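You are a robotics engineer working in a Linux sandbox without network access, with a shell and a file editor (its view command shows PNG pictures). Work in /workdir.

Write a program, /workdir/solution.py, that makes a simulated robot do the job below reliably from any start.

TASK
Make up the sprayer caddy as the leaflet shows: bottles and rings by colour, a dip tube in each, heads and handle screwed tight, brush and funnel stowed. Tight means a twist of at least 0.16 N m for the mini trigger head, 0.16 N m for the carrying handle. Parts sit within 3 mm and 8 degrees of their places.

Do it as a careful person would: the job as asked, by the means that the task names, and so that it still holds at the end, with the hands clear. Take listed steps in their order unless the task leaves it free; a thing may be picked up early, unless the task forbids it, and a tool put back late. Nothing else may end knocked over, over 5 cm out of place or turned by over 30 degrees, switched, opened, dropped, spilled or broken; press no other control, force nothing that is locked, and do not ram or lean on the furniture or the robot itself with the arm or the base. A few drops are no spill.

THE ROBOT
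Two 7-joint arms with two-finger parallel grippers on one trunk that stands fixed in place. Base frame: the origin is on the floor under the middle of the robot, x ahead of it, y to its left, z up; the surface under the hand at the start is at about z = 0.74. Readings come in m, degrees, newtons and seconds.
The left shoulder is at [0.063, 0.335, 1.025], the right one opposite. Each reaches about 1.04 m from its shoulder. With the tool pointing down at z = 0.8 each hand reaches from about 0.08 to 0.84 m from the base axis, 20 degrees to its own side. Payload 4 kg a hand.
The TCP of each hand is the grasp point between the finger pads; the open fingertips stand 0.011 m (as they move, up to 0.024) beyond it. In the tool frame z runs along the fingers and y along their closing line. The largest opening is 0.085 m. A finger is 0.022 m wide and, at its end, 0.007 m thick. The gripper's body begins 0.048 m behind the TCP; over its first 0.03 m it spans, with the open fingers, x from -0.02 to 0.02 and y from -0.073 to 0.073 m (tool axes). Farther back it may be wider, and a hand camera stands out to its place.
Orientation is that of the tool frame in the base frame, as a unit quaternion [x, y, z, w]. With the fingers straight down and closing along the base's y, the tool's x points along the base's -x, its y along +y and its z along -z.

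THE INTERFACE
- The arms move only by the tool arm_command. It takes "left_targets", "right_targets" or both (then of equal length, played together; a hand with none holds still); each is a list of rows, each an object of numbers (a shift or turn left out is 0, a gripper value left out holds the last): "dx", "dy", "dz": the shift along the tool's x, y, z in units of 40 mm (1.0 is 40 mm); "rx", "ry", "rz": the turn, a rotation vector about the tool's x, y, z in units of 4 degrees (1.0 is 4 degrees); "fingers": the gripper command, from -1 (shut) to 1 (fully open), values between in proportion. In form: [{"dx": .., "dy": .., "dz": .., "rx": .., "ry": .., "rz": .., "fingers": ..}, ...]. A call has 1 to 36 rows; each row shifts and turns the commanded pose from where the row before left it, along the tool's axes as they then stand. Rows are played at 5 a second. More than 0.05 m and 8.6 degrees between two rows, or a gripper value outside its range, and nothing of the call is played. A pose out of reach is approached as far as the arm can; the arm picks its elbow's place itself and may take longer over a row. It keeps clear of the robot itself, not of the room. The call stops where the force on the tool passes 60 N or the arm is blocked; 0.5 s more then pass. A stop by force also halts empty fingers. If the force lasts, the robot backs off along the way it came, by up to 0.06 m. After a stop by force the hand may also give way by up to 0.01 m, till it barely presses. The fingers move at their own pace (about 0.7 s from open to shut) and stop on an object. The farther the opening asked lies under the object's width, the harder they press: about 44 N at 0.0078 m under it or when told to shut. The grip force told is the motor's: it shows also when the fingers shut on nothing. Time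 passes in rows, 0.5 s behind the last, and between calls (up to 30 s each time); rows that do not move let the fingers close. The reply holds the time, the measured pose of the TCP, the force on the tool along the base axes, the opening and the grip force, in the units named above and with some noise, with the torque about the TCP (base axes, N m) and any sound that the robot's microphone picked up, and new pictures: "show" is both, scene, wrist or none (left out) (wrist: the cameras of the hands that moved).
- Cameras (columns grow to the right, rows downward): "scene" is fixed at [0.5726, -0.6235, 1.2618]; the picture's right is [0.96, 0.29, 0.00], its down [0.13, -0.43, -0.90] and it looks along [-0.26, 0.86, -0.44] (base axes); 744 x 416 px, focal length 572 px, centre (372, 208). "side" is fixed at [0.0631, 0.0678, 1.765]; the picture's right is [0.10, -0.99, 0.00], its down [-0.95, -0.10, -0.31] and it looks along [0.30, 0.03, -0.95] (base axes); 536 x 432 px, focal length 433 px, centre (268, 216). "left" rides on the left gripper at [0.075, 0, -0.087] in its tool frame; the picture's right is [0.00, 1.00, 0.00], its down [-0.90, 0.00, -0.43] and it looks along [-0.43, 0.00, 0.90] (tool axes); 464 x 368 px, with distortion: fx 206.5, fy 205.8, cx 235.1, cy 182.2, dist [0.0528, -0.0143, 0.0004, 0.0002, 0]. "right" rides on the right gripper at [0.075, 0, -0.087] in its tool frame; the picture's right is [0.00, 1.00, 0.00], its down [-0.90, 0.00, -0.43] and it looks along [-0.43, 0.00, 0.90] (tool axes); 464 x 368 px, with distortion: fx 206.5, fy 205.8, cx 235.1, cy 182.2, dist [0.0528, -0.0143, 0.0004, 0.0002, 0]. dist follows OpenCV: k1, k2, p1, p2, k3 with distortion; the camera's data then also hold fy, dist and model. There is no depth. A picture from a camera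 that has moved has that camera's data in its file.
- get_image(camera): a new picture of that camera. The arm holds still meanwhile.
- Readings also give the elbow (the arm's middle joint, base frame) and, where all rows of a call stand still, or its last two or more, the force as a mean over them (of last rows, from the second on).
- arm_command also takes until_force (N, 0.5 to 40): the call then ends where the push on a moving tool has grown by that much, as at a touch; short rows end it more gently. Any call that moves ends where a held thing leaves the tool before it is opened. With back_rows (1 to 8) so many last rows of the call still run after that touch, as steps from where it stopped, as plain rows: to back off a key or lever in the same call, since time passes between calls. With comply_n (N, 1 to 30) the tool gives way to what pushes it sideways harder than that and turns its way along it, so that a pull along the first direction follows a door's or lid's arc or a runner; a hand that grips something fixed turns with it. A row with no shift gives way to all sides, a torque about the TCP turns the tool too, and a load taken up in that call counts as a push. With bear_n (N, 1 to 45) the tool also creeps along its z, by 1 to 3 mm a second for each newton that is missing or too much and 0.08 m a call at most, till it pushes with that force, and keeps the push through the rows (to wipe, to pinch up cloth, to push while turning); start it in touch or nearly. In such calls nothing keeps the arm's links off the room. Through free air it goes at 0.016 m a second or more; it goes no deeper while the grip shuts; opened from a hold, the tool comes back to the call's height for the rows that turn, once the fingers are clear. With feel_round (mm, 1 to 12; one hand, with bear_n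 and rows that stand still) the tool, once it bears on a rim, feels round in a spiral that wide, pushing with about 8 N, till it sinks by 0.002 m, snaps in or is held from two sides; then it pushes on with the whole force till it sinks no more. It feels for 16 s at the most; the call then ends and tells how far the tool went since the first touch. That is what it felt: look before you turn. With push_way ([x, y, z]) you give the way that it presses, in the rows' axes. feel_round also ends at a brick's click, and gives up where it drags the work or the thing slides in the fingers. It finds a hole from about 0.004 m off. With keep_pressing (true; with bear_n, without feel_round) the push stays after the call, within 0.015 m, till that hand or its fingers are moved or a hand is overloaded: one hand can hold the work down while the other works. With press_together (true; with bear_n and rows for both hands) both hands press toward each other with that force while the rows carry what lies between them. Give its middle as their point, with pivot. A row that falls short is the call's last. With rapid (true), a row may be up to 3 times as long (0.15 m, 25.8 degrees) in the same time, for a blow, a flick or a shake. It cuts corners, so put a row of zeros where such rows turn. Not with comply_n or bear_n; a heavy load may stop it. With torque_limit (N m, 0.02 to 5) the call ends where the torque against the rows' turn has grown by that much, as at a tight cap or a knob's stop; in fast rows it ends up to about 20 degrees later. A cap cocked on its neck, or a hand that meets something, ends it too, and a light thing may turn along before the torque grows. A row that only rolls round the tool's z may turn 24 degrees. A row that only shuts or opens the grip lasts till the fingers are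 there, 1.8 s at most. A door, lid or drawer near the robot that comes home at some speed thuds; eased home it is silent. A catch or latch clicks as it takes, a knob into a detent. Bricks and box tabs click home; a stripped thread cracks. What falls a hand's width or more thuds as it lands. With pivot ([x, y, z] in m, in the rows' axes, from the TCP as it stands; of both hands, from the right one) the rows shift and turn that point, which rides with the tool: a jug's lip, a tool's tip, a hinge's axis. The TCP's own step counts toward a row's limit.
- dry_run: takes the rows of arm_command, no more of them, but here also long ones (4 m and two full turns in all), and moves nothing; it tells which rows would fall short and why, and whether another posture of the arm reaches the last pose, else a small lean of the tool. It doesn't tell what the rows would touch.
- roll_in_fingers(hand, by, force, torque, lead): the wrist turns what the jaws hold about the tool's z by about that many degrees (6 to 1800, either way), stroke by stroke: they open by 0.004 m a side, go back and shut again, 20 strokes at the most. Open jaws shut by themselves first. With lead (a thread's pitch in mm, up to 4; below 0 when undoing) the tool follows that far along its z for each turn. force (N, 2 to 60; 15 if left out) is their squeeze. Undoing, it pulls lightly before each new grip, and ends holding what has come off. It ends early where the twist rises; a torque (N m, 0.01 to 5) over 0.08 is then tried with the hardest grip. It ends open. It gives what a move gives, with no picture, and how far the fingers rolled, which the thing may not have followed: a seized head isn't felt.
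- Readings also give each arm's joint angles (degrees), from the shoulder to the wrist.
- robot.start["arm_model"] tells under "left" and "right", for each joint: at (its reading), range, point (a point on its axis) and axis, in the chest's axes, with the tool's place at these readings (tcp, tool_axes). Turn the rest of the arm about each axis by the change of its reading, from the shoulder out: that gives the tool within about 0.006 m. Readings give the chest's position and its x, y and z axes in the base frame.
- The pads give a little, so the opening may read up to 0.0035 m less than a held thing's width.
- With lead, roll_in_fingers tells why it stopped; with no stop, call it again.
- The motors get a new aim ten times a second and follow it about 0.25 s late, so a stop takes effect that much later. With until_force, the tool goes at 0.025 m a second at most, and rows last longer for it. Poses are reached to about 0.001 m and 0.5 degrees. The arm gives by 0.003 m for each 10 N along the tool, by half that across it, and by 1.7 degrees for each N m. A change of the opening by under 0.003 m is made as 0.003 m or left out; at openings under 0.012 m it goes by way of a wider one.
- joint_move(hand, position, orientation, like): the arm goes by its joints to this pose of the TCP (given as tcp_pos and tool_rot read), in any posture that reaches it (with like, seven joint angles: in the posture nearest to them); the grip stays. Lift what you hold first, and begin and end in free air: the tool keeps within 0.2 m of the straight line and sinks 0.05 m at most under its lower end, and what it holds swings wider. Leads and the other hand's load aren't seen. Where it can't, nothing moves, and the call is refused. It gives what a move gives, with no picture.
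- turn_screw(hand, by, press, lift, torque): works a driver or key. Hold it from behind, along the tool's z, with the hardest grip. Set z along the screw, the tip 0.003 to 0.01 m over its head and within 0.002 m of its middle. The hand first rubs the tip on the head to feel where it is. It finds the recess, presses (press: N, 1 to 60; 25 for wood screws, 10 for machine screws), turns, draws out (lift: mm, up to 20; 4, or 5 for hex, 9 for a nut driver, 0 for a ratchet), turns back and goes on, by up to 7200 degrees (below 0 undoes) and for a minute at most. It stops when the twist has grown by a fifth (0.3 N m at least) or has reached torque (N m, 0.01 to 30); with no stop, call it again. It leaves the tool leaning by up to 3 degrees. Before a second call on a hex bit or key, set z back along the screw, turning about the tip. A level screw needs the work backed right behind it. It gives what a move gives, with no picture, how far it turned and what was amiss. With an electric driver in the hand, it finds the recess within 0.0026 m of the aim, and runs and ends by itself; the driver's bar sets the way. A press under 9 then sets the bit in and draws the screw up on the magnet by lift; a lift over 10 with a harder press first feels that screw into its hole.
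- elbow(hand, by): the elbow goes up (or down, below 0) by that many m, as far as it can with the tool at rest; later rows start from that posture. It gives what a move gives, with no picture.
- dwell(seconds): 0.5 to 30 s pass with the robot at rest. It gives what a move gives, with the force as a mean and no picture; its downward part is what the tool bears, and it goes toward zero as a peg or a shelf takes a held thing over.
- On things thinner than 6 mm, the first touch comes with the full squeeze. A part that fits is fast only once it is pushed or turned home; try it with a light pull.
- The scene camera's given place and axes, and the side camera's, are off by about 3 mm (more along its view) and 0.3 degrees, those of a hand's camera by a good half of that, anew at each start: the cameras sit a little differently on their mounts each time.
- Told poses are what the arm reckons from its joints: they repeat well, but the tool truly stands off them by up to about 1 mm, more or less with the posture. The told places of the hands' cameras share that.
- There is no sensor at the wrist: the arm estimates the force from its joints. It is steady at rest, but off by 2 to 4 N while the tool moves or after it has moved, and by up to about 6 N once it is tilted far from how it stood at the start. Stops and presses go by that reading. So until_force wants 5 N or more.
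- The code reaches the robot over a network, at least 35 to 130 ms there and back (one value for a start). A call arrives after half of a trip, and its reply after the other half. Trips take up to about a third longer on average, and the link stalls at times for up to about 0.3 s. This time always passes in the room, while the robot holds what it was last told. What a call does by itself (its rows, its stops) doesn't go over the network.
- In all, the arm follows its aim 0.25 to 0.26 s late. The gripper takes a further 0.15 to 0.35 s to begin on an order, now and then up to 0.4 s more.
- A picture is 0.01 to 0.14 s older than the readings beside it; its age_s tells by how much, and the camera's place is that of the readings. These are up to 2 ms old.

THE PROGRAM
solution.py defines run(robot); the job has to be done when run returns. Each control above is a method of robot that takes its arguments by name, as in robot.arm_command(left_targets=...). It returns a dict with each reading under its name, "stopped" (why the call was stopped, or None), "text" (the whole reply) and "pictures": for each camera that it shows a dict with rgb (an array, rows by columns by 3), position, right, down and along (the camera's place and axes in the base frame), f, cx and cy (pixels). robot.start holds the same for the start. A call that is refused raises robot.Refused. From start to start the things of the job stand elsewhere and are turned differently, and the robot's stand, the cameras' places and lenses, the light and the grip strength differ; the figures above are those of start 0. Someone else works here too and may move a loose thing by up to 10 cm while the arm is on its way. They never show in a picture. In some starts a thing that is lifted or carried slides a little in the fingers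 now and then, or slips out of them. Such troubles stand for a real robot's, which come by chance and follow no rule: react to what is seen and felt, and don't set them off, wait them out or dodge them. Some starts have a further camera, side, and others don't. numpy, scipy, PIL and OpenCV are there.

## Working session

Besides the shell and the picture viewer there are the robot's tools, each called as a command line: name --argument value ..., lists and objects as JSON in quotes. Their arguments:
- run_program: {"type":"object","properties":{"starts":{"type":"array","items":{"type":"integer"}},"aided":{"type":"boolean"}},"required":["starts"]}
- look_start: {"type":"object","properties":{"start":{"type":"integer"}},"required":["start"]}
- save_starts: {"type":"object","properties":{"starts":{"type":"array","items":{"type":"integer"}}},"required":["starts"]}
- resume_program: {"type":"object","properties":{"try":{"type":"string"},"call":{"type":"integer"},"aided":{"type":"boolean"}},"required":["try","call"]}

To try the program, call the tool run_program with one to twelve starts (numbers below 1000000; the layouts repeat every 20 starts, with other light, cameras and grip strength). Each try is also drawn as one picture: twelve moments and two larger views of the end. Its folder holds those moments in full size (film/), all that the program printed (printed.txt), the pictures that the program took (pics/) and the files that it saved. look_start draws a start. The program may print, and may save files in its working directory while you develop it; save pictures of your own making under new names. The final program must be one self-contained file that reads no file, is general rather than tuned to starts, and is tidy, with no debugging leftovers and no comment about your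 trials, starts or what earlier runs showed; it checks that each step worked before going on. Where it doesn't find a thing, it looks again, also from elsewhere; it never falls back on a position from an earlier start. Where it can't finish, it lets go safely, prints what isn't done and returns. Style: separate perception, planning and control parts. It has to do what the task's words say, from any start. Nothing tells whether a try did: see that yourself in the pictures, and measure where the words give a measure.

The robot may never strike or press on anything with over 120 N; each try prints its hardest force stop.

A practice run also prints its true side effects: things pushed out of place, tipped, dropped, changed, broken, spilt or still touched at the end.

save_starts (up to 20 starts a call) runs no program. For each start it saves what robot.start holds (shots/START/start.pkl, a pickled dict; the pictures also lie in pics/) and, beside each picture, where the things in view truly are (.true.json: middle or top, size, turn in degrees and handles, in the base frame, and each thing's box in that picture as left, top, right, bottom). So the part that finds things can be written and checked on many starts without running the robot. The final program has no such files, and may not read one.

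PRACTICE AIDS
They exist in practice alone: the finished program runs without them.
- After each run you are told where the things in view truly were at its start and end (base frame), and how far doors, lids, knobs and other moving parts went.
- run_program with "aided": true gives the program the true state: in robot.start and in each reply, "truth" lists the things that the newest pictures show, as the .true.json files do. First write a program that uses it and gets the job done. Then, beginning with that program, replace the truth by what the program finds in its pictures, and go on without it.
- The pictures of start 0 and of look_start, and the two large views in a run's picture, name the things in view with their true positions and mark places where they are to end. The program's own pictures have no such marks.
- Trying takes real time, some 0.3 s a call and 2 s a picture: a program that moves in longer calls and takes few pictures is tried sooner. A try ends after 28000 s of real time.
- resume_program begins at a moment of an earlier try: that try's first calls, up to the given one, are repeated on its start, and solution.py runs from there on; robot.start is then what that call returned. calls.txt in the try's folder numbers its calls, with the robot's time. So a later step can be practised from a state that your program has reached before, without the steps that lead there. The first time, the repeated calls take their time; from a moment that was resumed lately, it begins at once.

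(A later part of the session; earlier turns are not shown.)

```bash
cd /workdir && cat src/c1_vision.py src/c2_find.py
```

```text
# ======================================================================================
# Perception: pictures
# ======================================================================================

TABLE = 0.74


def ramp(values, start, end):
    return np.clip((values - start) / (end - start), 0, 1)


def sample(image, pixels):
    """Bilinear values of an image at (..., 2) pixel positions."""
    flat = pixels.reshape(-1, 2).astype(np.float32)
    padded = np.vstack([flat, np.zeros((-len(flat) % 256, 2), np.float32)]).reshape(-1, 256, 2)
    values = cv2.remap(image, padded, None, cv2.INTER_LINEAR, borderMode=cv2.BORDER_REPLICATE)
    return values.reshape(-1, *image.shape[2:])[:len(flat)].reshape(pixels.shape[:-1] + image.shape[2:])


class View:
    """A picture with its camera's pose and the state of both hands when it was taken."""

    # Tones with a hue: middle and half width of the hue in degrees, and the saturation from which they count.
    HUES = dict(red=(2, 10, 0.35), orange=(21, 9, 0.70), wood=(29, 10, 0.33), yellow=(49, 9, 0.40),
                green=(126, 28, 0.20), teal=(178, 20, 0.30), blue=(221, 18, 0.30))

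    def __init__(self, picture, mount_error, hand, tools, openings, table_colour=None):
        self.rgb = picture["rgb"]
        self.size = np.array(self.rgb.shape[1::-1])
        axes = orthonormal(np.array([picture["right"], picture["down"], picture["along"]]).T)
        self.pose = pose(picture["position"], axes) @ mount_error
        self.focal = np.array([picture["f"], picture.get("fy", picture["f"])])
        self.middle = np.array([picture["cx"], picture["cy"]]) - 0.5
        self.distortion = np.array(picture.get("dist", np.zeros(5)), float)
        self.hand, self.tools, self.openings = hand, dict(tools), dict(openings)
        self.table_colour = self._measure_table(table_colour)
        self._tones = {}

    @property
    def eye(self):
        return self.pose[:3, 3]

    def project(self, points):
        """Pixel positions and depths of points given in the base frame."""
        local = (points - self.eye) @ self.pose[:3, :3]
        depth = local[..., 2]
        xy = local[..., :2] / np.maximum(depth, 0.01)[..., None]
        r2 = np.minimum(np.sum(xy * xy, axis=-1, keepdims=True), 2.5)
        k1, k2, p1, p2 = self.distortion[:4]
        xy = xy * (1 + r2 * (k1 + k2 * r2) + 2 * (xy @ [[p2], [p1]])) + r2 * [p2, p1]
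        return xy * self.focal + self.middle, depth

    def covers(self, pixels, depth, border=2):
        return (depth > 0.02) & np.all((pixels > border) & (pixels < self.size - 1 - border), axis=-1)

    def placed(self, thing):
        """The thing's pose in the base frame at the time of the picture."""
        return self.tools[thing.hand] @ thing.pose if thing.hand else thing.pose

    @cached_property
    def grippers(self):
        return [Thing("gripper", hand_shape(round(self.openings[hand], 3), hand != self.hand), np.eye(4), hand=hand)
                for hand in self.tools]

    def hidden(self, points, things, slack=0.35 * MM):
        """Which points lie behind one of the things."""
        hidden = np.zeros(len(points), bool)
        for thing in things:
            back = invert(self.placed(thing))
            eye, local = carry(back, self.eye), carry(back, points)
            rays = local - eye
            share = np.clip(rays @ (thing.shape.centre - eye) / np.sum(rays * rays, axis=1), 0, 1)
            near = np.linalg.norm(eye + share[:, None] * rays - thing.shape.centre, axis=1) < thing.shape.radius
            near &= ~hidden
            if near.any():
                hidden[near] = thing.shape.hides(eye, local[near], slack)
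        return hidden

    def silhouette(self, things, tones=None, grow=2):
        """The pixels that the things cover; with tones, only their solids of these tones."""
        mask = np.zeros(self.rgb.shape[:2], np.uint8)
        for thing in things:
            for solid in thing.shape.faces:
                if tones is None or solid.tone in tones:
                    pixels, depth = self.project(carry(self.placed(thing), solid.corners))
                    if depth.min() > 0.012:
                        cv2.fillConvexPoly(mask, cv2.convexHull(np.round(pixels).astype(np.int32)), 1)
        return cv2.dilate(mask, np.ones((2 * grow + 1,) * 2, np.uint8)) > 0

    @cached_property
    def masked(self):
        return self.silhouette(self.grippers, grow=3)

    def _measure_table(self, before):
        """The colour of the bare table, which is the white balance of this picture."""
        points = box(np.arange(0.3, 0.72, 0.006), np.arange(-0.25, 0.47, 0.006), [TABLE])
        pixels, depth = self.project(points)
        pixels = pixels[self.covers(pixels, depth)].astype(int)
        pixels = pixels[~self.masked[pixels[:, 1], pixels[:, 0]]]
        colours = np.log(self.rgb[pixels[:, 1], pixels[:, 0]] + 4.0)
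        colours = colours[np.ptp(colours, axis=1) < 0.5]
        if len(colours) < 300:
            return before if before is not None else np.median(self.rgb, axis=(0, 1))
        colour = np.median(colours, axis=0) if before is None else np.log(before + 4.0)
        for _ in range(3):
            offsets = colours - colour
            alike = offsets[(np.ptp(offsets, axis=1) < 0.09) & (np.abs(offsets.mean(axis=1)) < 0.45)]
            if len(alike) > 150:
                colour = colour + np.median(alike, axis=0)
        return np.exp(colour) - 4.0

    def _hue_saturation_value(self):
        return cv2.split(cv2.cvtColor((self.rgb / self.table_colour).astype(np.float32), cv2.COLOR_RGB2HSV))

    def _table_level(self, saturation, value):
        """The brightness of the table round each pixel, shadows and all."""
        small = value[2::4, 2::4]
        plain = (saturation[2::4, 2::4] < 0.12) & (small > 0.7) & (small < 1.55) & ~self.masked[2::4, 2::4]
        level = np.full_like(small, 2.0)
        for _ in range(4):
            weight = (plain & (small < 1.18 * level)).astype(np.float32)
            total, count = (cv2.GaussianBlur(layer, (0, 0), 6) for layer in (small * weight, weight))
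            level = (total + 0.02) / (count + 0.02)
        return cv2.resize(level, tuple(self.size))

    def tone(self, name):
        """How well each pixel fits a tone, from 0 to 255."""
        if name not in self._tones:
            hue, saturation, value = self._hue_saturation_value()
            if name in self.HUES:
                middle, width, least = self.HUES[name]
                fit = (ramp(np.abs(wrap(hue - middle)), width + 4, width - 3)
                       * ramp(saturation, least - 0.1, least + 0.08) * ramp(value, 0.12, 0.25))
                if name == "wood":
                    fit *= ramp(saturation, 0.9, 0.78)
                fit = cv2.morphologyEx(fit.astype(np.float32), cv2.MORPH_CLOSE, np.ones((3, 3), np.uint8))
            elif name == "milky":
                fit = (0.55 * self.tone("pale") + 0.45 * self.tone("white")) / 255
            elif name == "pale":
                fit = ramp(value, 0.5, 0.8) * ramp(saturation, 0.35, 0.2)
            elif name == "print":
                paper = cv2.morphologyEx(cv2.blur(value, (3, 3)), cv2.MORPH_CLOSE, np.ones((61, 61), np.uint8))
                fit = ramp(cv2.blur(value, (5, 5)) / np.maximum(paper, 0.8), 0.85, 0.65)
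            elif name == "white":
                fit = ramp(value / self._table_level(saturation, value), 1.03, 1.25) * ramp(saturation, 0.3, 0.18)
            else:
                fit = ramp(value, *((0.55, 0.38) if name == "black" else (0.7, 0.3))) * ramp(saturation * value, 0.2, 0.12)
            self._tones[name] = (255 * fit).astype(np.uint8)
        return self._tones[name]


# ======================================================================================
# Perception: fitting the edges of models to pictures
# ======================================================================================

def visible_edges(view, thing, others, step=2.5):
    """Points along the thing's visible edges: place, pixel, outward normal in the picture, depth and tone."""
    T = view.placed(thing)
    edges, owners, sharp = thing.shape.edges
    to_eye = unit(carry(invert(T), view.eye) - edges[:, 0])
    facing = np.einsum("nkj,nj->nk", edges[:, 2:], to_eye)
    outline = facing[:, 0] * facing[:, 1] < 0
    keep = outline | (sharp & (facing.min(axis=1) > 0.1))
    edges, owners, outline, facing = edges[keep], owners[keep], outline[keep], facing[keep]
    starts, ends = carry(T, edges[:, 0]), carry(T, edges[:, 1])
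    lengths = np.linalg.norm(view.project(ends)[0] - view.project(starts)[0], axis=1).clip(0, 400)
    limits = np.r_[0, np.cumsum(lengths)]
    step = max(step, limits[-1] / 600)
    marks = np.arange(step / 2, limits[-1], step)
    index = np.searchsorted(limits, marks) - 1
    along = (ends - starts)[index]
    points = starts[index] + along * ((marks - limits[index]) / lengths[index])[:, None]
    pixels, depth = view.project(points)
    normals = unit(view.project(points + 0.2 * MM * unit(along))[0] - pixels) @ [[0, 1], [-1, 0]]
    outward = np.sum(edges[:, 2:] * np.abs(facing[:, ::-1, None]), axis=1)[index] @ T[:3, :3].T
    normals *= np.sign(np.sum((view.project(points + 0.2 * MM * unit(outward))[0] - pixels) * normals, axis=1) + 1e-9)[:, None]
    keep = view.covers(pixels, depth, 4)
    keep[keep] = ~view.hidden(points[keep], [thing])
    keep[keep] = ~view.hidden(points[keep], [other for other in others if other is not thing])
    if thing.kind != "fingers":
        keep[keep] = ~view.hidden(points[keep], view.grippers, slack=-1 * MM)
    else:
        local = carry(invert(T), points)
        keep &= (local[:, 2] > thing.shape.low[2] + 0.1 * MM) | (local[:, 0] > thing.shape.high[0] - 0.1 * MM)
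    if not thing.hand:
        keep &= points[:, 2] > TABLE - 3 * MM
    tones = np.array([face.tone for face in thing.shape.faces], object)[owners]
    is_mark = owners >= len(thing.shape.solids)
    tones[~outline & ~is_mark] = None
    return points[keep], pixels[keep], normals[keep], depth[keep], tones[index][keep]


def edge_candidates(view, pixels, normals, tones, reach):
    """Offsets along the normals, in pixels, where the picture has an edge, and how much each one counts."""
    offsets = np.arange(-reach - 1.5, reach + 1.6, 0.5)
    line = pixels[:, None] + offsets[:, None] * normals[:, None]
    beside = (normals @ [[0, 1], [-1, 0]])[:, None]
    image = view.rgb.astype(np.float32)
    profile = sum(sample(image, line + k * beside) for k in (-1, 0, 1)) / 3
    contrast = np.linalg.norm(profile[:, 3:] - profile[:, :-3], axis=2)
    before, peak, after = contrast[:, :-2], contrast[:, 1:-1], contrast[:, 2:]
    places = (offsets[:-3] + 0.75)[1:-1] + 0.25 * np.clip((after - before) / np.maximum(2 * peak - before - after, 1e-6), -1, 1)
    relative = peak / (profile.mean(axis=2)[:, 2:-3] + 40)
    weights = np.where((peak > before) & (peak >= after), ramp(relative, 0.025, 0.16), 0)
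    neighbours = cv2.dilate(peak.astype(np.float32), np.ones((1, 11), np.uint8))
    weights *= ramp(peak / np.maximum(neighbours, 1e-6), 0.15, 0.6)
    best = np.argsort(-weights, axis=1)[:, :5]
    places, weights = np.take_along_axis(places, best, 1), np.take_along_axis(weights, best, 1)
    drop = np.zeros_like(weights)
    for tone in set(tones) - {None}:
        rows = tones == tone
        spots = pixels[rows, None] + places[rows, :, None] * normals[rows, None]
        inside, outside = (sample(view.tone(tone), spots + k * normals[rows, None]) / 255 for k in (-1.7, 1.7))
        drop[rows] = inside - outside
    return places, weights * np.interp(drop, [-0.5, 0, 0.5], [0.15, 0.45, 1.0])


@dataclass(eq=False)
class Unknown:
    """A thing whose pose is sought, with the spread (mm and degrees, along its frame's parent axes) it may have."""
    thing: Thing
    shift: tuple
    tilt: tuple
    pivot: np.ndarray = None
    support: float = 0.0      # share of its visible edges that the pictures bear out
    seen: int = 0             # number of visible edge points
    per_view: dict = field(default_factory=dict)


def nudge(T, change, pivot):
    R = Rotation.from_rotvec(change[3:]).as_matrix()
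    return pose(pivot + R @ (T[:3, 3] - pivot) + change[:3], R @ T[:3, :3])


def fit_edges(unknowns, views, others=(), floating=(), blurs=(3.0, 2.0, 1.3, 0.9, 0.7)):
    """Moves the unknowns' things so that their edges meet the pictures' edges.

    The cameras of the floating views may move a little too, so that these only tell how the things stand to each other.
    """
    floating = list(floating)
    things = [unknown.thing for unknown in unknowns]
    others = things + [other for other in others if other not in things]
    spreads = [np.r_[np.broadcast_to(u.shift, 3) * MM, np.radians(np.broadcast_to(u.tilt, 3))] for u in unknowns]
    spreads += [np.r_[[1.5 * MM] * 3, [np.radians(0.15)] * 3]] * len(floating)
    prior = np.concatenate(spreads) ** -2.0
    moved = np.zeros(len(prior))
    pivots = [u.thing.centre if u.pivot is None else np.array(u.pivot, float) for u in unknowns]
    for blur in blurs:
        blocks = []
        for (k, unknown), view in itertools.product(enumerate(unknowns), views):
            thing = unknown.thing
            points, pixels, normals, depth, tones = visible_edges(view, thing, others)
            if not len(points):
                continue
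            rays = (pixels - view.middle) / view.focal
            pull = np.c_[normals, -np.sum(normals * rays, axis=1)] @ view.pose[:3, :3].T * (view.focal[0] / depth)[:, None]
            parent = view.tools[thing.hand] if thing.hand else np.eye(4)
            J = np.zeros((len(points), len(prior)))
            J[:, 6 * k:6 * k + 3] = pull @ parent[:3, :3]
            J[:, 6 * k + 3:6 * k + 6] = np.cross(points - carry(parent, pivots[k]), pull) @ parent[:3, :3]
            if view in floating and thing.hand != view.hand:
                v = 6 * (len(unknowns) + floating.index(view))
                J[:, v:v + 6] = -np.hstack([pull, np.cross(points - view.eye, pull)])
            blocks.append((unknown, view, J, *edge_candidates(view, pixels, normals, tones, np.ceil(2.5 * blur))))
        if not blocks:
            break
        J, places, weights = (np.vstack([block[i] for block in blocks]) for i in (2, 3, 4))
        change = np.zeros(len(prior))
        for _ in range(6):
            odds = weights * np.exp(-0.5 * ((places - (J @ change)[:, None]) / blur) ** 2)
            total = odds.sum(axis=1)
            target = np.sum(odds * places, axis=1) / np.maximum(total, 1e-9)
            weighted = J.T * total / (total + 0.12) / (0.5 + 0.6 * blur) ** 2
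            change = np.linalg.solve(weighted @ J + np.diag(prior), weighted @ target - prior * moved)
        moved += change
        for k, thing in enumerate(things):
            thing.pose = nudge(thing.pose, change[6 * k:6 * k + 6], pivots[k])
            pivots[k] = pivots[k] + change[6 * k:6 * k + 3]
        for k, view in enumerate(floating, len(things)):
            view.pose = nudge(view.pose, change[6 * k:6 * k + 6], view.eye)
    for unknown in unknowns:
        unknown.per_view = {}
    for unknown, view, J, places, weights in blocks:
        met = ramp(weights, 0.03, 0.3) * np.exp(-0.5 * ((places - (J @ change)[:, None]) / 0.8) ** 2)
        unknown.per_view[view] = (met.max(axis=1).mean(), len(met))
    for unknown in unknowns:
        unknown.seen = sum(count for _, count in unknown.per_view.values())
        unknown.support = sum(share * count for share, count in unknown.per_view.values()) / max(unknown.seen, 1)


# ======================================================================================
# Perception: finding things
# ======================================================================================

def table_profile(views, xs, ys):
    """Each view's log colours on a grid over the table top; NaN where the view does not show it."""
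    points = box(xs, ys, [TABLE])
    grids = []
    for view in views:
        pixels, depth = view.project(points)
        colours = np.log(sample(cv2.GaussianBlur(view.rgb.astype(np.float32), (0, 0), 0.8), pixels) + 12)
        colours[~view.covers(pixels, depth) | (sample(view.masked.astype(np.float32), pixels) > 0)] = np.nan
        grids.append(colours.reshape(len(xs), len(ys), 3))
    return np.array(grids)


def typical(samples):
    """For each row, the median of its valid samples, or 0 where there are too few."""
    return np.array([np.median(row[np.isfinite(row)]) if np.isfinite(row).sum() > 25 else 0.0 for row in samples])


def mount_error(views):
    """How a hand's camera sits off its told place, from where its pictures show the hand's own fingers."""
    first = views[0]
    fingers = Thing("fingers", pads_shape(first.openings[first.hand]), np.eye(4), hand=first.hand)
    fit_edges([Unknown(fingers, 2.0, 0.02, pivot=CAMERA[:3, 3])], views, blurs=(4, 3, 2, 1.3, 0.9, 0.7))
    camera = invert(first.tools[first.hand]) @ first.pose
    return invert(camera) @ invert(fingers.pose) @ camera


def find_wall(views):
    """The y of the wall on the left, from the dark line at its foot; None if no such line shows."""
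    ys = np.arange(0.36, 0.76, 0.002)
    grids = table_profile(views, np.arange(0.3, 0.85, 0.005), ys).mean(axis=3)
    valleys = np.minimum(grids[..., 16:], grids[..., :-16]) - grids[..., 8:-8]
    depths = typical(valleys.reshape(-1, len(ys) - 16).T)
    return ys[np.argmax(depths) + 8] if depths.max() > 0.025 else None


class Evidence:
    """What some views say for or against each tone, leaving out what known things account for."""

    def __init__(self, views, known):
        self.views, self.known = list(views), list(known)
        self._maps = {}

    def only(self, views):
        part = Evidence(views, self.known)
        part._maps = self._maps
        return part

    def map(self, view, tone):
        """From -1 (not that tone) to 1 for each pixel; 0 where the pixel tells nothing."""
        if (view, tone) not in self._maps:
            values = view.tone(tone).astype(np.float32) / 255
            values = values * 1.6 - 0.6 if tone == "white" else values * 2 - 1
            alike = {"black", "dark"} if tone in ("black", "dark") else None if tone == "print" else {tone}
            backdrops = [thing for thing in self.known if thing.kind == "leaflet"]
            explained = view.silhouette(self.known, alike) | view.silhouette(backdrops)
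            if tone == "orange":
                values[view.silhouette(self.known, {"wood"}) & (values < 0.9)] = -0.5
            values[explained] = np.minimum(values[explained], 0)
            values[view.masked] = 0
            self._maps[view, tone] = values
        return self._maps[view, tone]

    def layer(self, tone, height, xs, ys):
        """The views' mean evidence for a tone on a level grid."""
        points = box(xs, ys, [height])
        total, count = np.zeros(len(points), np.float32), np.zeros(len(points), np.float32)
        for view in self.views:
            pixels, depth = view.project(points)
            values = sample(self.map(view, tone), pixels) * view.covers(pixels, depth)
            total += values
            count += values != 0
        return ((total - 0.5) / (count + 0.5)).reshape(len(xs), len(ys))

    def match(self, thing, poses):
        """For each pose, how well the thing's tones meet the pictures (-1 to 1), and how much of it was seen."""
        skin = thing.shape.skin
        total, seen = np.zeros((2, len(skin), len(poses)))
        for view in self.views:
            placed = view.tools[thing.hand] @ poses if thing.hand else poses
            R, t = placed[:, :3, :3], placed[:, :3, 3]
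            sight = np.argmax((np.einsum("nji,nj->ni", R, view.eye - t) - thing.shape.centre) @ Shape.SIGHTS.T, axis=1)
            for k, (tone, (points, areas)) in enumerate(skin.items()):
                world = points @ R.transpose(0, 2, 1) + t[:, None]
                pixels, depth = view.project(world)
                share = areas[sight] * view.covers(pixels, depth)
                if not share.any():
                    continue
                if len(poses) == 1:
                    share[0] *= ~view.hidden(world[0], self.known)
                values = sample(self.map(view, tone), pixels)
                total[k] += np.sum(share * np.where(share > 0, values, np.maximum(values, 0)), axis=1)
                seen[k] += np.sum(np.maximum(share, 0) * np.where(values == 0, 0.3, 1), axis=1)
        return all_of(total / (seen + 0.2)) - 0.1 / (seen.mean(axis=0) + 0.2), seen.mean(axis=0)


def all_of(scores):
    """Joins the scores of several tones so that none of them may be missing."""
    return 0.6 * np.mean(scores, axis=0) + 0.4 * np.min(scores, axis=0)


def resting_poses(kind, shape, floor):
    """Poses in which the shape rests on a floor, with its centre over the origin."""
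    poses = []
    for up in KINDS[kind].ups:
        turns = KINDS[kind].turns
        period = 360 if abs(up[2]) < 0.999 else 360 / turns if turns else 1
        step = np.clip(np.degrees(0.008 / shape.radius) * (1.7 if kind == "head" else 1), 3, 30)
        for yaw in np.arange(0, period, step):
            R = turn(Z, yaw) @ swing(up, Z)
            poses.append(pose([*-(R @ shape.centre)[:2], floor - (shape.corners @ R[2]).min()], R))
    return np.array(poses)


def propose(evidence, thing, poses, area, count):
    """Slides each pose over the area and returns the placings that the evidence favours most."""
    cell = np.clip(thing.shape.radius / 20, 4 * MM, 10 * MM)
    rim = int(1.1 * thing.shape.radius / cell) + 3
    xs, ys = (np.arange(low - rim * cell, high + rim * cell, cell) for low, high in area.T)
    rows, columns = len(xs) - 2 * rim, len(ys) - 2 * rim
    layers, found = {}, []
    for T in poses:
        from_above = Shape.SIGHTS @ T[2, :3] > 0.75
        votes = np.zeros((len(thing.shape.skin), rows, columns), np.float32)
        for k, (tone, (points, areas)) in enumerate(thing.shape.skin.items()):
            weights = areas[from_above].mean(axis=0)
            count_here = 10 + 50 // len(votes)
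            marks = (np.arange(count_here) + 0.5) * np.abs(weights).sum() / count_here
            chosen = np.searchsorted(np.cumsum(np.abs(weights)), marks)
            for point, inside in zip(carry(T, points[chosen]), weights[chosen] > 0):
                level = round(max(point[2], TABLE) / (2 * cell))
                if (tone, level) not in layers:
                    layer = evidence.layer(tone, level * 2 * cell, xs, ys)
                    layers[tone, level] = {True: layer, False: -np.maximum(layer, 0)}
                i, j = np.round(point[:2] / cell).astype(int) + rim
                votes[k] += layers[tone, level][inside][i:i + rows, j:j + columns]
            votes[k] /= max(1, np.sum(weights[chosen] > 0))
        votes = all_of(votes)
        peaks = np.argwhere((votes == cv2.dilate(votes, np.ones((7, 7), np.uint8))) & (votes > -0.9))
        for i, j in peaks[np.argsort(-votes[tuple(peaks.T)])[:8]]:
            found.append((votes[i, j], shifted(T, [xs[i + rim], ys[j + rim], 0])))
    found.sort(key=lambda entry: -entry[0])
    return np.array([T for _, T in found[:count]]).reshape(-1, 4, 4)


def difference(thing, A, B):
    """How far the thing's surface moves, at most, between two poses; turns that cannot be seen do not count."""
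    turns, shape = KINDS[thing.kind].turns, thing.shape
    if not turns:
        ends = np.array([[0, 0, shape.low[2]], [0, 0, shape.high[2]]])
        return np.linalg.norm(carry(A, ends) - carry(B, ends), axis=1).max()
    corners = box(*np.c_[shape.low, shape.high])
    return min(np.linalg.norm(carry(A, corners) - carry(B @ pose(rotation=turn(Z, 360 * k / turns)), corners), axis=1).max()
               for k in range(turns))


def distinct(thing, poses, apart, count):
    """The first poses that differ from all those before them."""
    kept = []
    for T in poses:
        if all(difference(thing, T, other) > apart for other in kept):
            kept.append(T)
            if len(kept) == count:
                break
    return np.array(kept).reshape(-1, 4, 4)


def jitter(thing, poses, shift, tilt, random):
    """The poses, each moved at random and turned about the thing's centre."""
    spins = Rotation.from_rotvec(np.radians(tilt) * random.normal(size=(len(poses), 3))).as_matrix()
    centres = poses[:, :3, :3] @ thing.shape.centre + poses[:, :3, 3]
    moved = poses.copy()
    moved[:, :3, :3] = spins @ poses[:, :3, :3]
    moved[:, :3, 3] = centres - moved[:, :3, :3] @ thing.shape.centre + np.multiply(shift, MM) * random.normal(size=centres.shape)
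    return moved


def climb(evidence, thing, poses, shift, tilt, rounds=6, tries=14):
    """Improves each pose's match by ever smaller random steps; the best come first."""
    random = np.random.default_rng(1)
    for scale in np.geomspace(1, 0.25, rounds):
        trials = jitter(thing, np.repeat(poses, tries, axis=0), scale * np.array(shift), scale * np.array(tilt), random)
        trials[::tries] = poses
        scores = evidence.match(thing, trials)[0]
        if not thing.hand:
            lowest = (trials[:, 2, :3] @ thing.shape.corners.T).min(axis=1) + trials[:, 2, 3]
            scores -= 40 * np.maximum(TABLE - 1 * MM - lowest, 0)
        scores = scores.reshape(-1, tries)
        poses = trials.reshape(-1, tries, 4, 4)[np.arange(len(poses)), scores.argmax(axis=1)]
    return poses[np.argsort(-scores.max(axis=1))]


@dataclass
class Sighting:
    thing: Thing
    match: float = -1.0     # of its tones
    support: float = 0.0    # of its edges
    in_sight: bool = False  # whether the views show enough of its place to tell

    @property
    def quality(self):
        return 0.4 * self.match + 0.6 * self.support

    @property
    def credible(self):
        return self.support >= 0.53 or (self.support >= 0.42 and self.match >= 0.15)


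def examine(evidence, thing, shift, tilt, blurs=(3.0, 2.0, 1.3, 0.9, 0.7)):
    """Fits the thing's edges from where it is thought to be, and judges the result."""
    unknown = Unknown(thing, shift, tilt)
    fit_edges([unknown], evidence.views, evidence.known, blurs=blurs)
    match, seen = evidence.match(thing, thing.pose[None])
    return Sighting(thing, match[0], unknown.support * min(1, unknown.seen / 30), unknown.seen >= 30 and seen[0] > 0.3)


def stands(thing):
    return thing.pose[2, 2] > 0.9999


def freedom(thing):
    """How far (mm) and about which axes (degrees) a resting thing may differ from a rough pose."""
    spread = min(12, np.degrees(0.005 / thing.shape.radius))
    if stands(thing):
        return (3, 3, 0.7), (0.01, 0.01, spread)
    return (3, 3, 3), (spread if thing.kind in ("head", "funnel") else spread / 2,) * 3


def polish(evidence, sighting, shift, tilt, tries=3):
    """Starts the fit anew from nearby poses, in case it stuck short of the best one."""
    random = np.random.default_rng(2)
    rolls = (0, 18, -18) if sighting.thing.kind == "head" else (0,)
    for k in range(len(rolls) + tries):
        thing = sighting.thing
        if k < len(rolls):
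            T = thing.pose @ pose(rotation=turn(Z, rolls[k]))
        else:
            T = jitter(thing, thing.pose[None], shift, tilt, random)[0]
        sighting = max(sighting, examine(evidence, thing.at(T, thing.hand), shift, tilt), key=lambda option: option.quality)
    return sighting


def is_vacant(thing, poses, known):
    """For each pose, whether no known thing is there already."""
    centres = poses[:, :3, :3] @ thing.shape.centre + poses[:, :3, 3]
    vacant = np.ones(len(poses), bool)
    for other in known if len(poses) else ():
        if not other.hand:
            vacant &= other.shape.distance(carry(invert(other.pose), centres)) > -2 * MM
            vacant &= (other.kind != thing.kind) | (np.linalg.norm(centres - other.centre, axis=1) > 15 * MM)
    return vacant


def search(views, known, kind, colour=None, area=None, floors=(TABLE,), guesses=(), count=1):
    """The best sighting of a kind of thing that rests in the area or at one of the guessed poses."""
    thing = make(kind, np.eye(4), colour)
    evidence = Evidence(views, known)

    def around(T):
        return evidence.only(view for view in views if view.covers(*view.project(carry(T, thing.shape.centre)), border=-60))

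    poses = np.vstack([resting_poses(kind, thing.shape, floor) for floor in floors])
    if kind == "leaflet":
        poses = poses[poses[:, 0, 0] > 0.85]
    poses = propose(evidence, thing, poses, area, 600 * count)
    many = dict(head=6, funnel=2).get(kind, 1)
    poses = poses[is_vacant(thing, poses, known)]
    poses = poses[np.argsort(-evidence.match(thing, poses)[0])] if len(poses) else poses
    poses = distinct(thing, poses[:200 * count], max(15 * MM, 0.2 * thing.shape.radius), 5 * many * count)
    poses = [climb(around(T), thing, T[None], *freedom(thing.at(T)))[0] for T in poses]
    poses.sort(key=lambda T: -around(T).match(thing, np.array([T, T]))[0][0])
    sightings = [examine(around(T), thing.at(T), *freedom(thing.at(T))) for T in poses[:(2 + many) * count] + list(guesses)]
    best = max(sightings, key=lambda sighting: (sighting.credible, sighting.quality), default=Sighting(thing))
    if best.in_sight:
        best = polish(around(best.thing.pose), best, *freedom(best.thing), tries=4 * (many > 1) * (1 + (best.support < 0.62)))
    return best
```

```bash
cd /workdir && cat src/c3_scene.py src/d_arm.py
```

```text
# ======================================================================================
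# Perception: what is on the table, kept up to date
# ======================================================================================

ON_BOTTLE = ("ring", "tube", "head")
FIXED = ("unseen", "neighbours", "leaflet")
PERCHES = dict(tube=10 * MM, brush=8 * MM, funnel=8 * MM, head=11 * MM)      # heights in the rack or on a peg


def upright(T, height):
    return pose([*T[:2, 3], height], swing(T[:3, 2], Z) @ T[:3, :3])


def settle(thing):
    """Puts a thing back on what it rests on, so that errors of height and tilt do not add up from fit to fit."""
    floors = [TABLE + height for height in (0, PERCHES.get(thing.kind, 0)) if abs(thing.pose[2, 3] - TABLE - height) < 4 * MM]
    if floors and angle_between(thing.pose[:3, 2], Z) < 4 and thing.kind != "funnel":
        thing.pose = upright(thing.pose, floors[0])
    else:
        thing.pose = shifted(thing.pose, max(0, TABLE - carry(thing.pose, thing.shape.corners)[:, 2].min()) * Z)
    return thing


class Scene:
    """The things that are known, and how far the caddy has been made up."""

    def __init__(self, wall):
        self.wall = wall
        self.things = [make("unseen", pose([0, 0, TABLE]))]
        self.last_seen = []     # things that are no longer where they were
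        self.slots = [Slot(kind, pocket) for kind in FITS for pocket in (POCKETS if kind in ("bottle", *ON_BOTTLE) else [None])]

    def one(self, kind):
        return next((thing for thing in self.things if thing.kind == kind), None)

    def others(self, *things):
        return [thing for thing in self.things if thing not in things]

    def load(self, hand):
        return next((thing for thing in self.things if thing.hand == hand), None)

    @property
    def seated(self):
        return [slot.part for slot in self.slots if slot.part]

    @property
    def resting(self):
        return [thing for thing in self.things if not thing.hand]

    def loose(self, kind, colour=None):
        return [thing for thing in self.others(*self.seated) if (thing.kind, thing.colour) == (kind, colour)]

    def slot(self, kind, pocket):
        return next(slot for slot in self.slots if (slot.kind, slot.pocket) == (kind, pocket))

    def area(self, centre=(0.5, 0.1), reach=1.0):
        """The corners of the part of the table that lies round a point."""
        return np.clip(np.array(centre)[:2] + [[-reach], [reach]], [0.21, -0.32], [0.92, self.wall])

    def seat(self, slot):
        """The pose of a part that has just been set into the slot."""
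        height = slot.fit.height + FITS["bottle"].height * (slot.kind in ON_BOTTLE)
        return self.one("caddy").pose @ pose([*slot.spot, height])

    def reseat(self):
        """Lets the parts in the caddy follow it."""
        for slot in self.slots:
            if slot.part:
                slot.part.pose = self.seat(slot) @ pose(-slot.fit.thread * slot.done * Z, turn(Z, slot.spin))

    def put_in(self, slot, part, place):
        slot.part, part.hand = part, None
        slot.spin = heading((invert(self.seat(slot)) @ place)[:3, 0])
        if slot.kind == "bottle":
            slot.spin -= wrap(slot.spin, 90)
        self.reseat()

    def lose(self, thing):
        """Forgets a thing's place; what sat in it or on it goes with it."""
        followers = {"caddy": self.seated, "rack": [self.one("neighbours")]}.get(thing.kind, [])
        self.things = self.others(thing, *followers)
        self.last_seen.append(thing)

    def add(self, thing):
        self.things.append(settle(thing))
        self.last_seen = [old for old in self.last_seen if old.name != thing.name]
        if thing.kind == "caddy":
            self.things += self.seated
            self.reseat()
        elif thing.kind == "rack":
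            self.things.append(make("neighbours", thing.pose))

    def usual_places(self, kind):
        rack = self.one("rack")
        places = np.array([rack.pose @ pose(np.array(place) * MM) for place in RACK_PLACES.get(kind, []) if rack])
        return places[is_vacant(make(kind, np.eye(4)), places, self.things)] if len(places) else []

    def find(self, views, kind, colour=None, area=None, floors=(TABLE,)):
        """Searches the views for one more thing of a kind and adds it; tells whether there was one."""
        for place in self.usual_places(kind) if kind != "funnel" else ():
            sighting = examine(Evidence(views, self.things), make(kind, place), (3, 3, 0.7), 0.01)
            if sighting.credible:
                break
        else:
            floors = [floor + 4 * MM * (kind == "head") for floor in floors]
            sighting = search(views, self.things, kind, colour, self.area() if area is None else area, floors,
                              self.usual_places(kind), count=2 if kind in ("leaflet", "rack", "board") else 1)
        found = sighting.credible or (kind == "leaflet" and sighting.support > 0.3)
        if found:
            self.add(sighting.thing)
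        return found

    def recheck(self, thing, views, near):
        """Tells whether a resting thing may still be there. Good views of it, or a clear shift, correct its pose."""
        if thing.kind == "caddy":
            self.reseat()
        evidence = Evidence(views, self.others(thing))
        trusted = near and (stands(thing) or len(views) > 1)
        sighting = examine(evidence, thing.at(thing.pose), *freedom(thing))
        if sighting.in_sight and (sighting.support < 0.62 or (trusted and thing.kind == "head")):
            sighting = polish(evidence, sighting, *freedom(thing), tries=2 * (sighting.support < 0.62))
        if sighting.credible and (trusted or np.linalg.norm((sighting.thing.centre - thing.centre)[:2]) > 5 * MM):
            thing.pose = sighting.thing.pose
            settle(thing)
            self.reseat()
        return sighting.credible or not sighting.in_sight

    def review(self, views, focus, reach=0.05):
        """Fits the things round a point anew and glances at the others; those that have gone are lost and returned."""
        gone = []
        for thing in self.others(*self.seated):
            if thing.hand or thing.kind in FIXED:
                continue
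            near = thing.shape.distance(carry(invert(thing.pose), [focus]))[0] <= reach
            if not near:
                if len(views) > 1 or thing.kind in ("tube", "brush") or not views[0].covers(*views[0].project(thing.centre), 10):
                    continue
                match, seen = Evidence(views, self.others(thing)).match(thing, thing.pose[None])
                if seen[0] < 0.4 or match[0] > -0.25:
                    continue
            if not self.recheck(thing, views, near):
                gone.append(thing)
        for thing in gone:
            self.lose(thing)
        return gone

    def measure_load(self, part, views, taken, spread):
        """Fits a held part in its hand. It is near the pose in which it was taken, unless it has slid since."""
        evidence = Evidence(views, self.others(part))
        best = examine(evidence, part.at(taken, part.hand), *spread, blurs=(2, 1.3, 0.9, 0.7))
        spread = (4, 0.5, 4), (1, 8, 2)
        slid = examine(evidence, part.at(part.pose, part.hand), *spread)
        if max(best.support, slid.support) < 0.62:
            starts = jitter(part, np.repeat([part.pose], 6, axis=0), (5, 0.5, 5), (1, 15, 3), np.random.default_rng(3))
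            for T in climb(evidence, part, starts, *spread)[:3]:
                slid = max(slid, examine(evidence, part.at(T, part.hand), *spread), key=lambda sighting: sighting.quality)
        if slid.quality > best.quality + 0.04:
            best = slid
        if best.credible:
            part.pose = best.thing.pose
        return best

    def measure_offered(self, part, views):
        """Fits a held part as the other hand's camera sees it, and returns that sighting."""
        evidence, spread = Evidence(views, self.others(part)), (3, min(6, np.degrees(0.004 / part.shape.radius)))
        sighting = examine(evidence, part.at(part.pose, part.hand), *spread, blurs=(4, 3, 2, 1.3, 0.9, 0.7))
        return polish(evidence, sighting, *spread, tries=2 + 5 * (sighting.support < 0.65))

    def aim(self, slot, views):
        """The slot's seat as the views show it. A bottle has play in its pocket, and so has the tube in the bottle."""
        self.reseat()
        seat = self.seat(slot)
        if slot.kind in ON_BOTTLE:
            stack = [other.part for other in self.slots if other.pocket == slot.pocket and other.part]
            unknowns = [Unknown(part, (1.0, 1.0, 0.7), (0.01, 0.01, 1.5)) for part in stack]
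            fit_edges(unknowns, views, self.things, blurs=(2, 1.3, 0.9, 0.7))
            shares = [dict(bottle=1.0, ring=0.5, tube=2.0)[part.kind] for part in stack]
            seat[:2, 3] = np.average([part.pose[:2, 3] for part in stack], axis=0, weights=shares)
            self.reseat()
        return seat

    def inspect(self, slot, views):
        """The sighting of the slot's part, and how far it is from where it belongs."""
        self.reseat()
        part = slot.part
        sighting = examine(Evidence(views, self.others(part)), part.at(part.pose), (1.5, 1.5, 3), (1, 1, 3))
        return sighting, gap(sighting.thing.pose, part.pose)
# ======================================================================================
# Planning: the arms
# ======================================================================================

class Arm:
    """Kinematics of one arm. Joint angles are in degrees; all methods take batches."""

    # Working range of the joints: elbow up and wrist unflipped, so that postures connect smoothly.
    LOW = np.array([-150.0, -40.0, -100.0, 14.0, -155.0, 14.0, -166.0])
    HIGH = np.array([150.0, 95.0, 100.0, 141.0, 155.0, 112.0, 166.0])
    GIRTH = 0.065       # radius of the links

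    def __init__(self, model, start):
        chest = pose(start["chest position"], np.array(start["chest axes"]).T)
        self.zero = np.array(model["at"])
        self.points = carry(chest, model["point"])
        self.axes = unit(np.array(model["axis"]) @ chest[:3, :3].T)
        self.tool = chest @ pose(model["tcp"], orthonormal(np.array(model["tool_axes"]).T))
        self.skews = np.array([np.cross(np.eye(3), axis) for axis in self.axes])
        self.shoulder = self.points[1]
        self.trunk = self.shoulder + np.outer([-0.2, -0.1, 0.0, 0.08], Z)     # balls that stay wherever the arm goes
        self.upper_arm = np.linalg.norm(self.points[3] - self.points[1])
        self.forearm = np.linalg.norm(self.points[5] - self.points[3])
        self.wrist_to_tcp = np.linalg.norm(self.tool[:3, 3] - self.points[5])

    def forward(self, q):
        """Tool poses, joint points and joint axes."""
        angles = np.radians(np.atleast_2d(q) - self.zero)
        n = len(angles)
        R, t = np.tile(np.eye(3), (n, 1, 1)), np.zeros((n, 3))
        points, axes = np.empty((n, 7, 3)), np.empty((n, 7, 3))
        sin, cos = np.sin(angles)[..., None, None], np.cos(angles)[..., None, None]
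        for j, skew in enumerate(self.skews):
            points[:, j], axes[:, j] = R @ self.points[j] + t, R @ self.axes[j]
            R = R @ (np.eye(3) + sin[:, j] * skew + (1 - cos[:, j]) * (skew @ skew))
            t = points[:, j] - R @ self.points[j]
        T = np.tile(np.eye(4), (n, 1, 1))
        T[:, :3, :3], T[:, :3, 3] = R @ self.tool[:3, :3], R @ self.tool[:3, 3] + t
        return T, points, axes

    def _linearise(self, q, goals):
        T, points, axes = self.forward(q)
        spin = Rotation.from_matrix(goals[:, :3, :3] @ T[:, :3, :3].transpose(0, 2, 1)).as_rotvec()
        error = np.hstack([goals[:, :3, 3] - T[:, :3, 3], 0.3 * spin])
        J = np.concatenate([np.cross(axes, T[:, None, :3, 3] - points), 0.3 * axes], axis=2)
        inverse = J @ np.linalg.inv(J.transpose(0, 2, 1) @ J + 1e-4 * np.eye(6))
        return error, J, inverse

    def _first_guess(self, goals):
        wrist = goals[:, :3, 3] - self.wrist_to_tcp * goals[:, :3, 2] - self.shoulder
        a, b = self.upper_arm, self.forearm
        span = np.clip(np.linalg.norm(wrist, axis=1), 0.2, 0.995 * (a + b))
        q = np.zeros((len(goals), 7))
        q[:, 0] = np.sign(self.axes[0, 2]) * np.degrees(np.arctan2(wrist[:, 1], wrist[:, 0]))
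        q[:, 1] = angle_between(wrist, Z) - np.degrees(np.arccos((a * a + span ** 2 - b * b) / (2 * a * span)))
        q[:, 3] = 180 - np.degrees(np.arccos((a * a + b * b - span ** 2) / (2 * a * b)))
        q[:, 5] = 60
        for joint, column in ((4, 2), (5, 2), (6, 0)):
            T, _, axes = self.forward(q)
            axis, have, want = axes[:, joint], T[:, :3, column], goals[:, :3, column]
            along = np.sum(have * axis, 1) * np.sum(want * axis, 1)
            q[:, joint] += np.degrees(np.arctan2(np.sum(np.cross(have, want) * axis, 1),
                                                 np.sum(have * want, 1) - along))
        return q

    def solve(self, goals):
        """A relaxed posture for each goal and its margin to the working range (negative: out of reach)."""
        goals = np.asarray(goals).reshape(-1, 4, 4)
        q = self._first_guess(goals)
        for step in range(16):
            error, J, inverse = self._linearise(q, goals)
            relax = np.zeros_like(q)
            if step < 13:
                relax[:, 2] = -0.15 * q[:, 2]
                relax += 1.2 * (np.maximum(self.LOW + 20 - q, 0) - np.maximum(q - self.HIGH + 20, 0))
                relax[:, 6] = 0
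                relax = np.radians(np.clip(relax, -20, 20))
            wanted = error - np.einsum("nji,nj->ni", J, relax)
            q = q + np.clip(np.degrees(relax + np.einsum("nji,ni->nj", inverse, wanted)), -25, 25)
        q = wrap(q)
        missed = np.linalg.norm(self._linearise(q, goals)[0], axis=1) > 1 * MM
        return q, np.where(missed, -99.0, self.margin(q))

    def follow(self, q, path):
        """The postures that least joint motion gives along a path of tool poses; None if it falls short."""
        postures, q = [], np.array([q], float)
        for goal in path:
            for _ in range(3):
                error, _, inverse = self._linearise(q, goal[None])
                q = q + np.degrees(inverse[0] @ error[0])
            if np.linalg.norm(error) > 4 * MM:
                return None
            postures.append(q[0])
        return np.array(postures)

    def margin(self, q):
        return np.minimum(q - self.LOW, self.HIGH - q).min(axis=-1)

    def balls(self, q):
        """Centres of the balls that stand for the upper arm and the forearm."""
        joints = self.forward(q)[1][:, [1, 3, 5]]
        shares = np.linspace(0.2, 1, 5)[:, None]
        return (joints[:, :-1, None] * (1 - shares) + joints[:, 1:, None] * shares).reshape(len(joints), -1, 3)
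```

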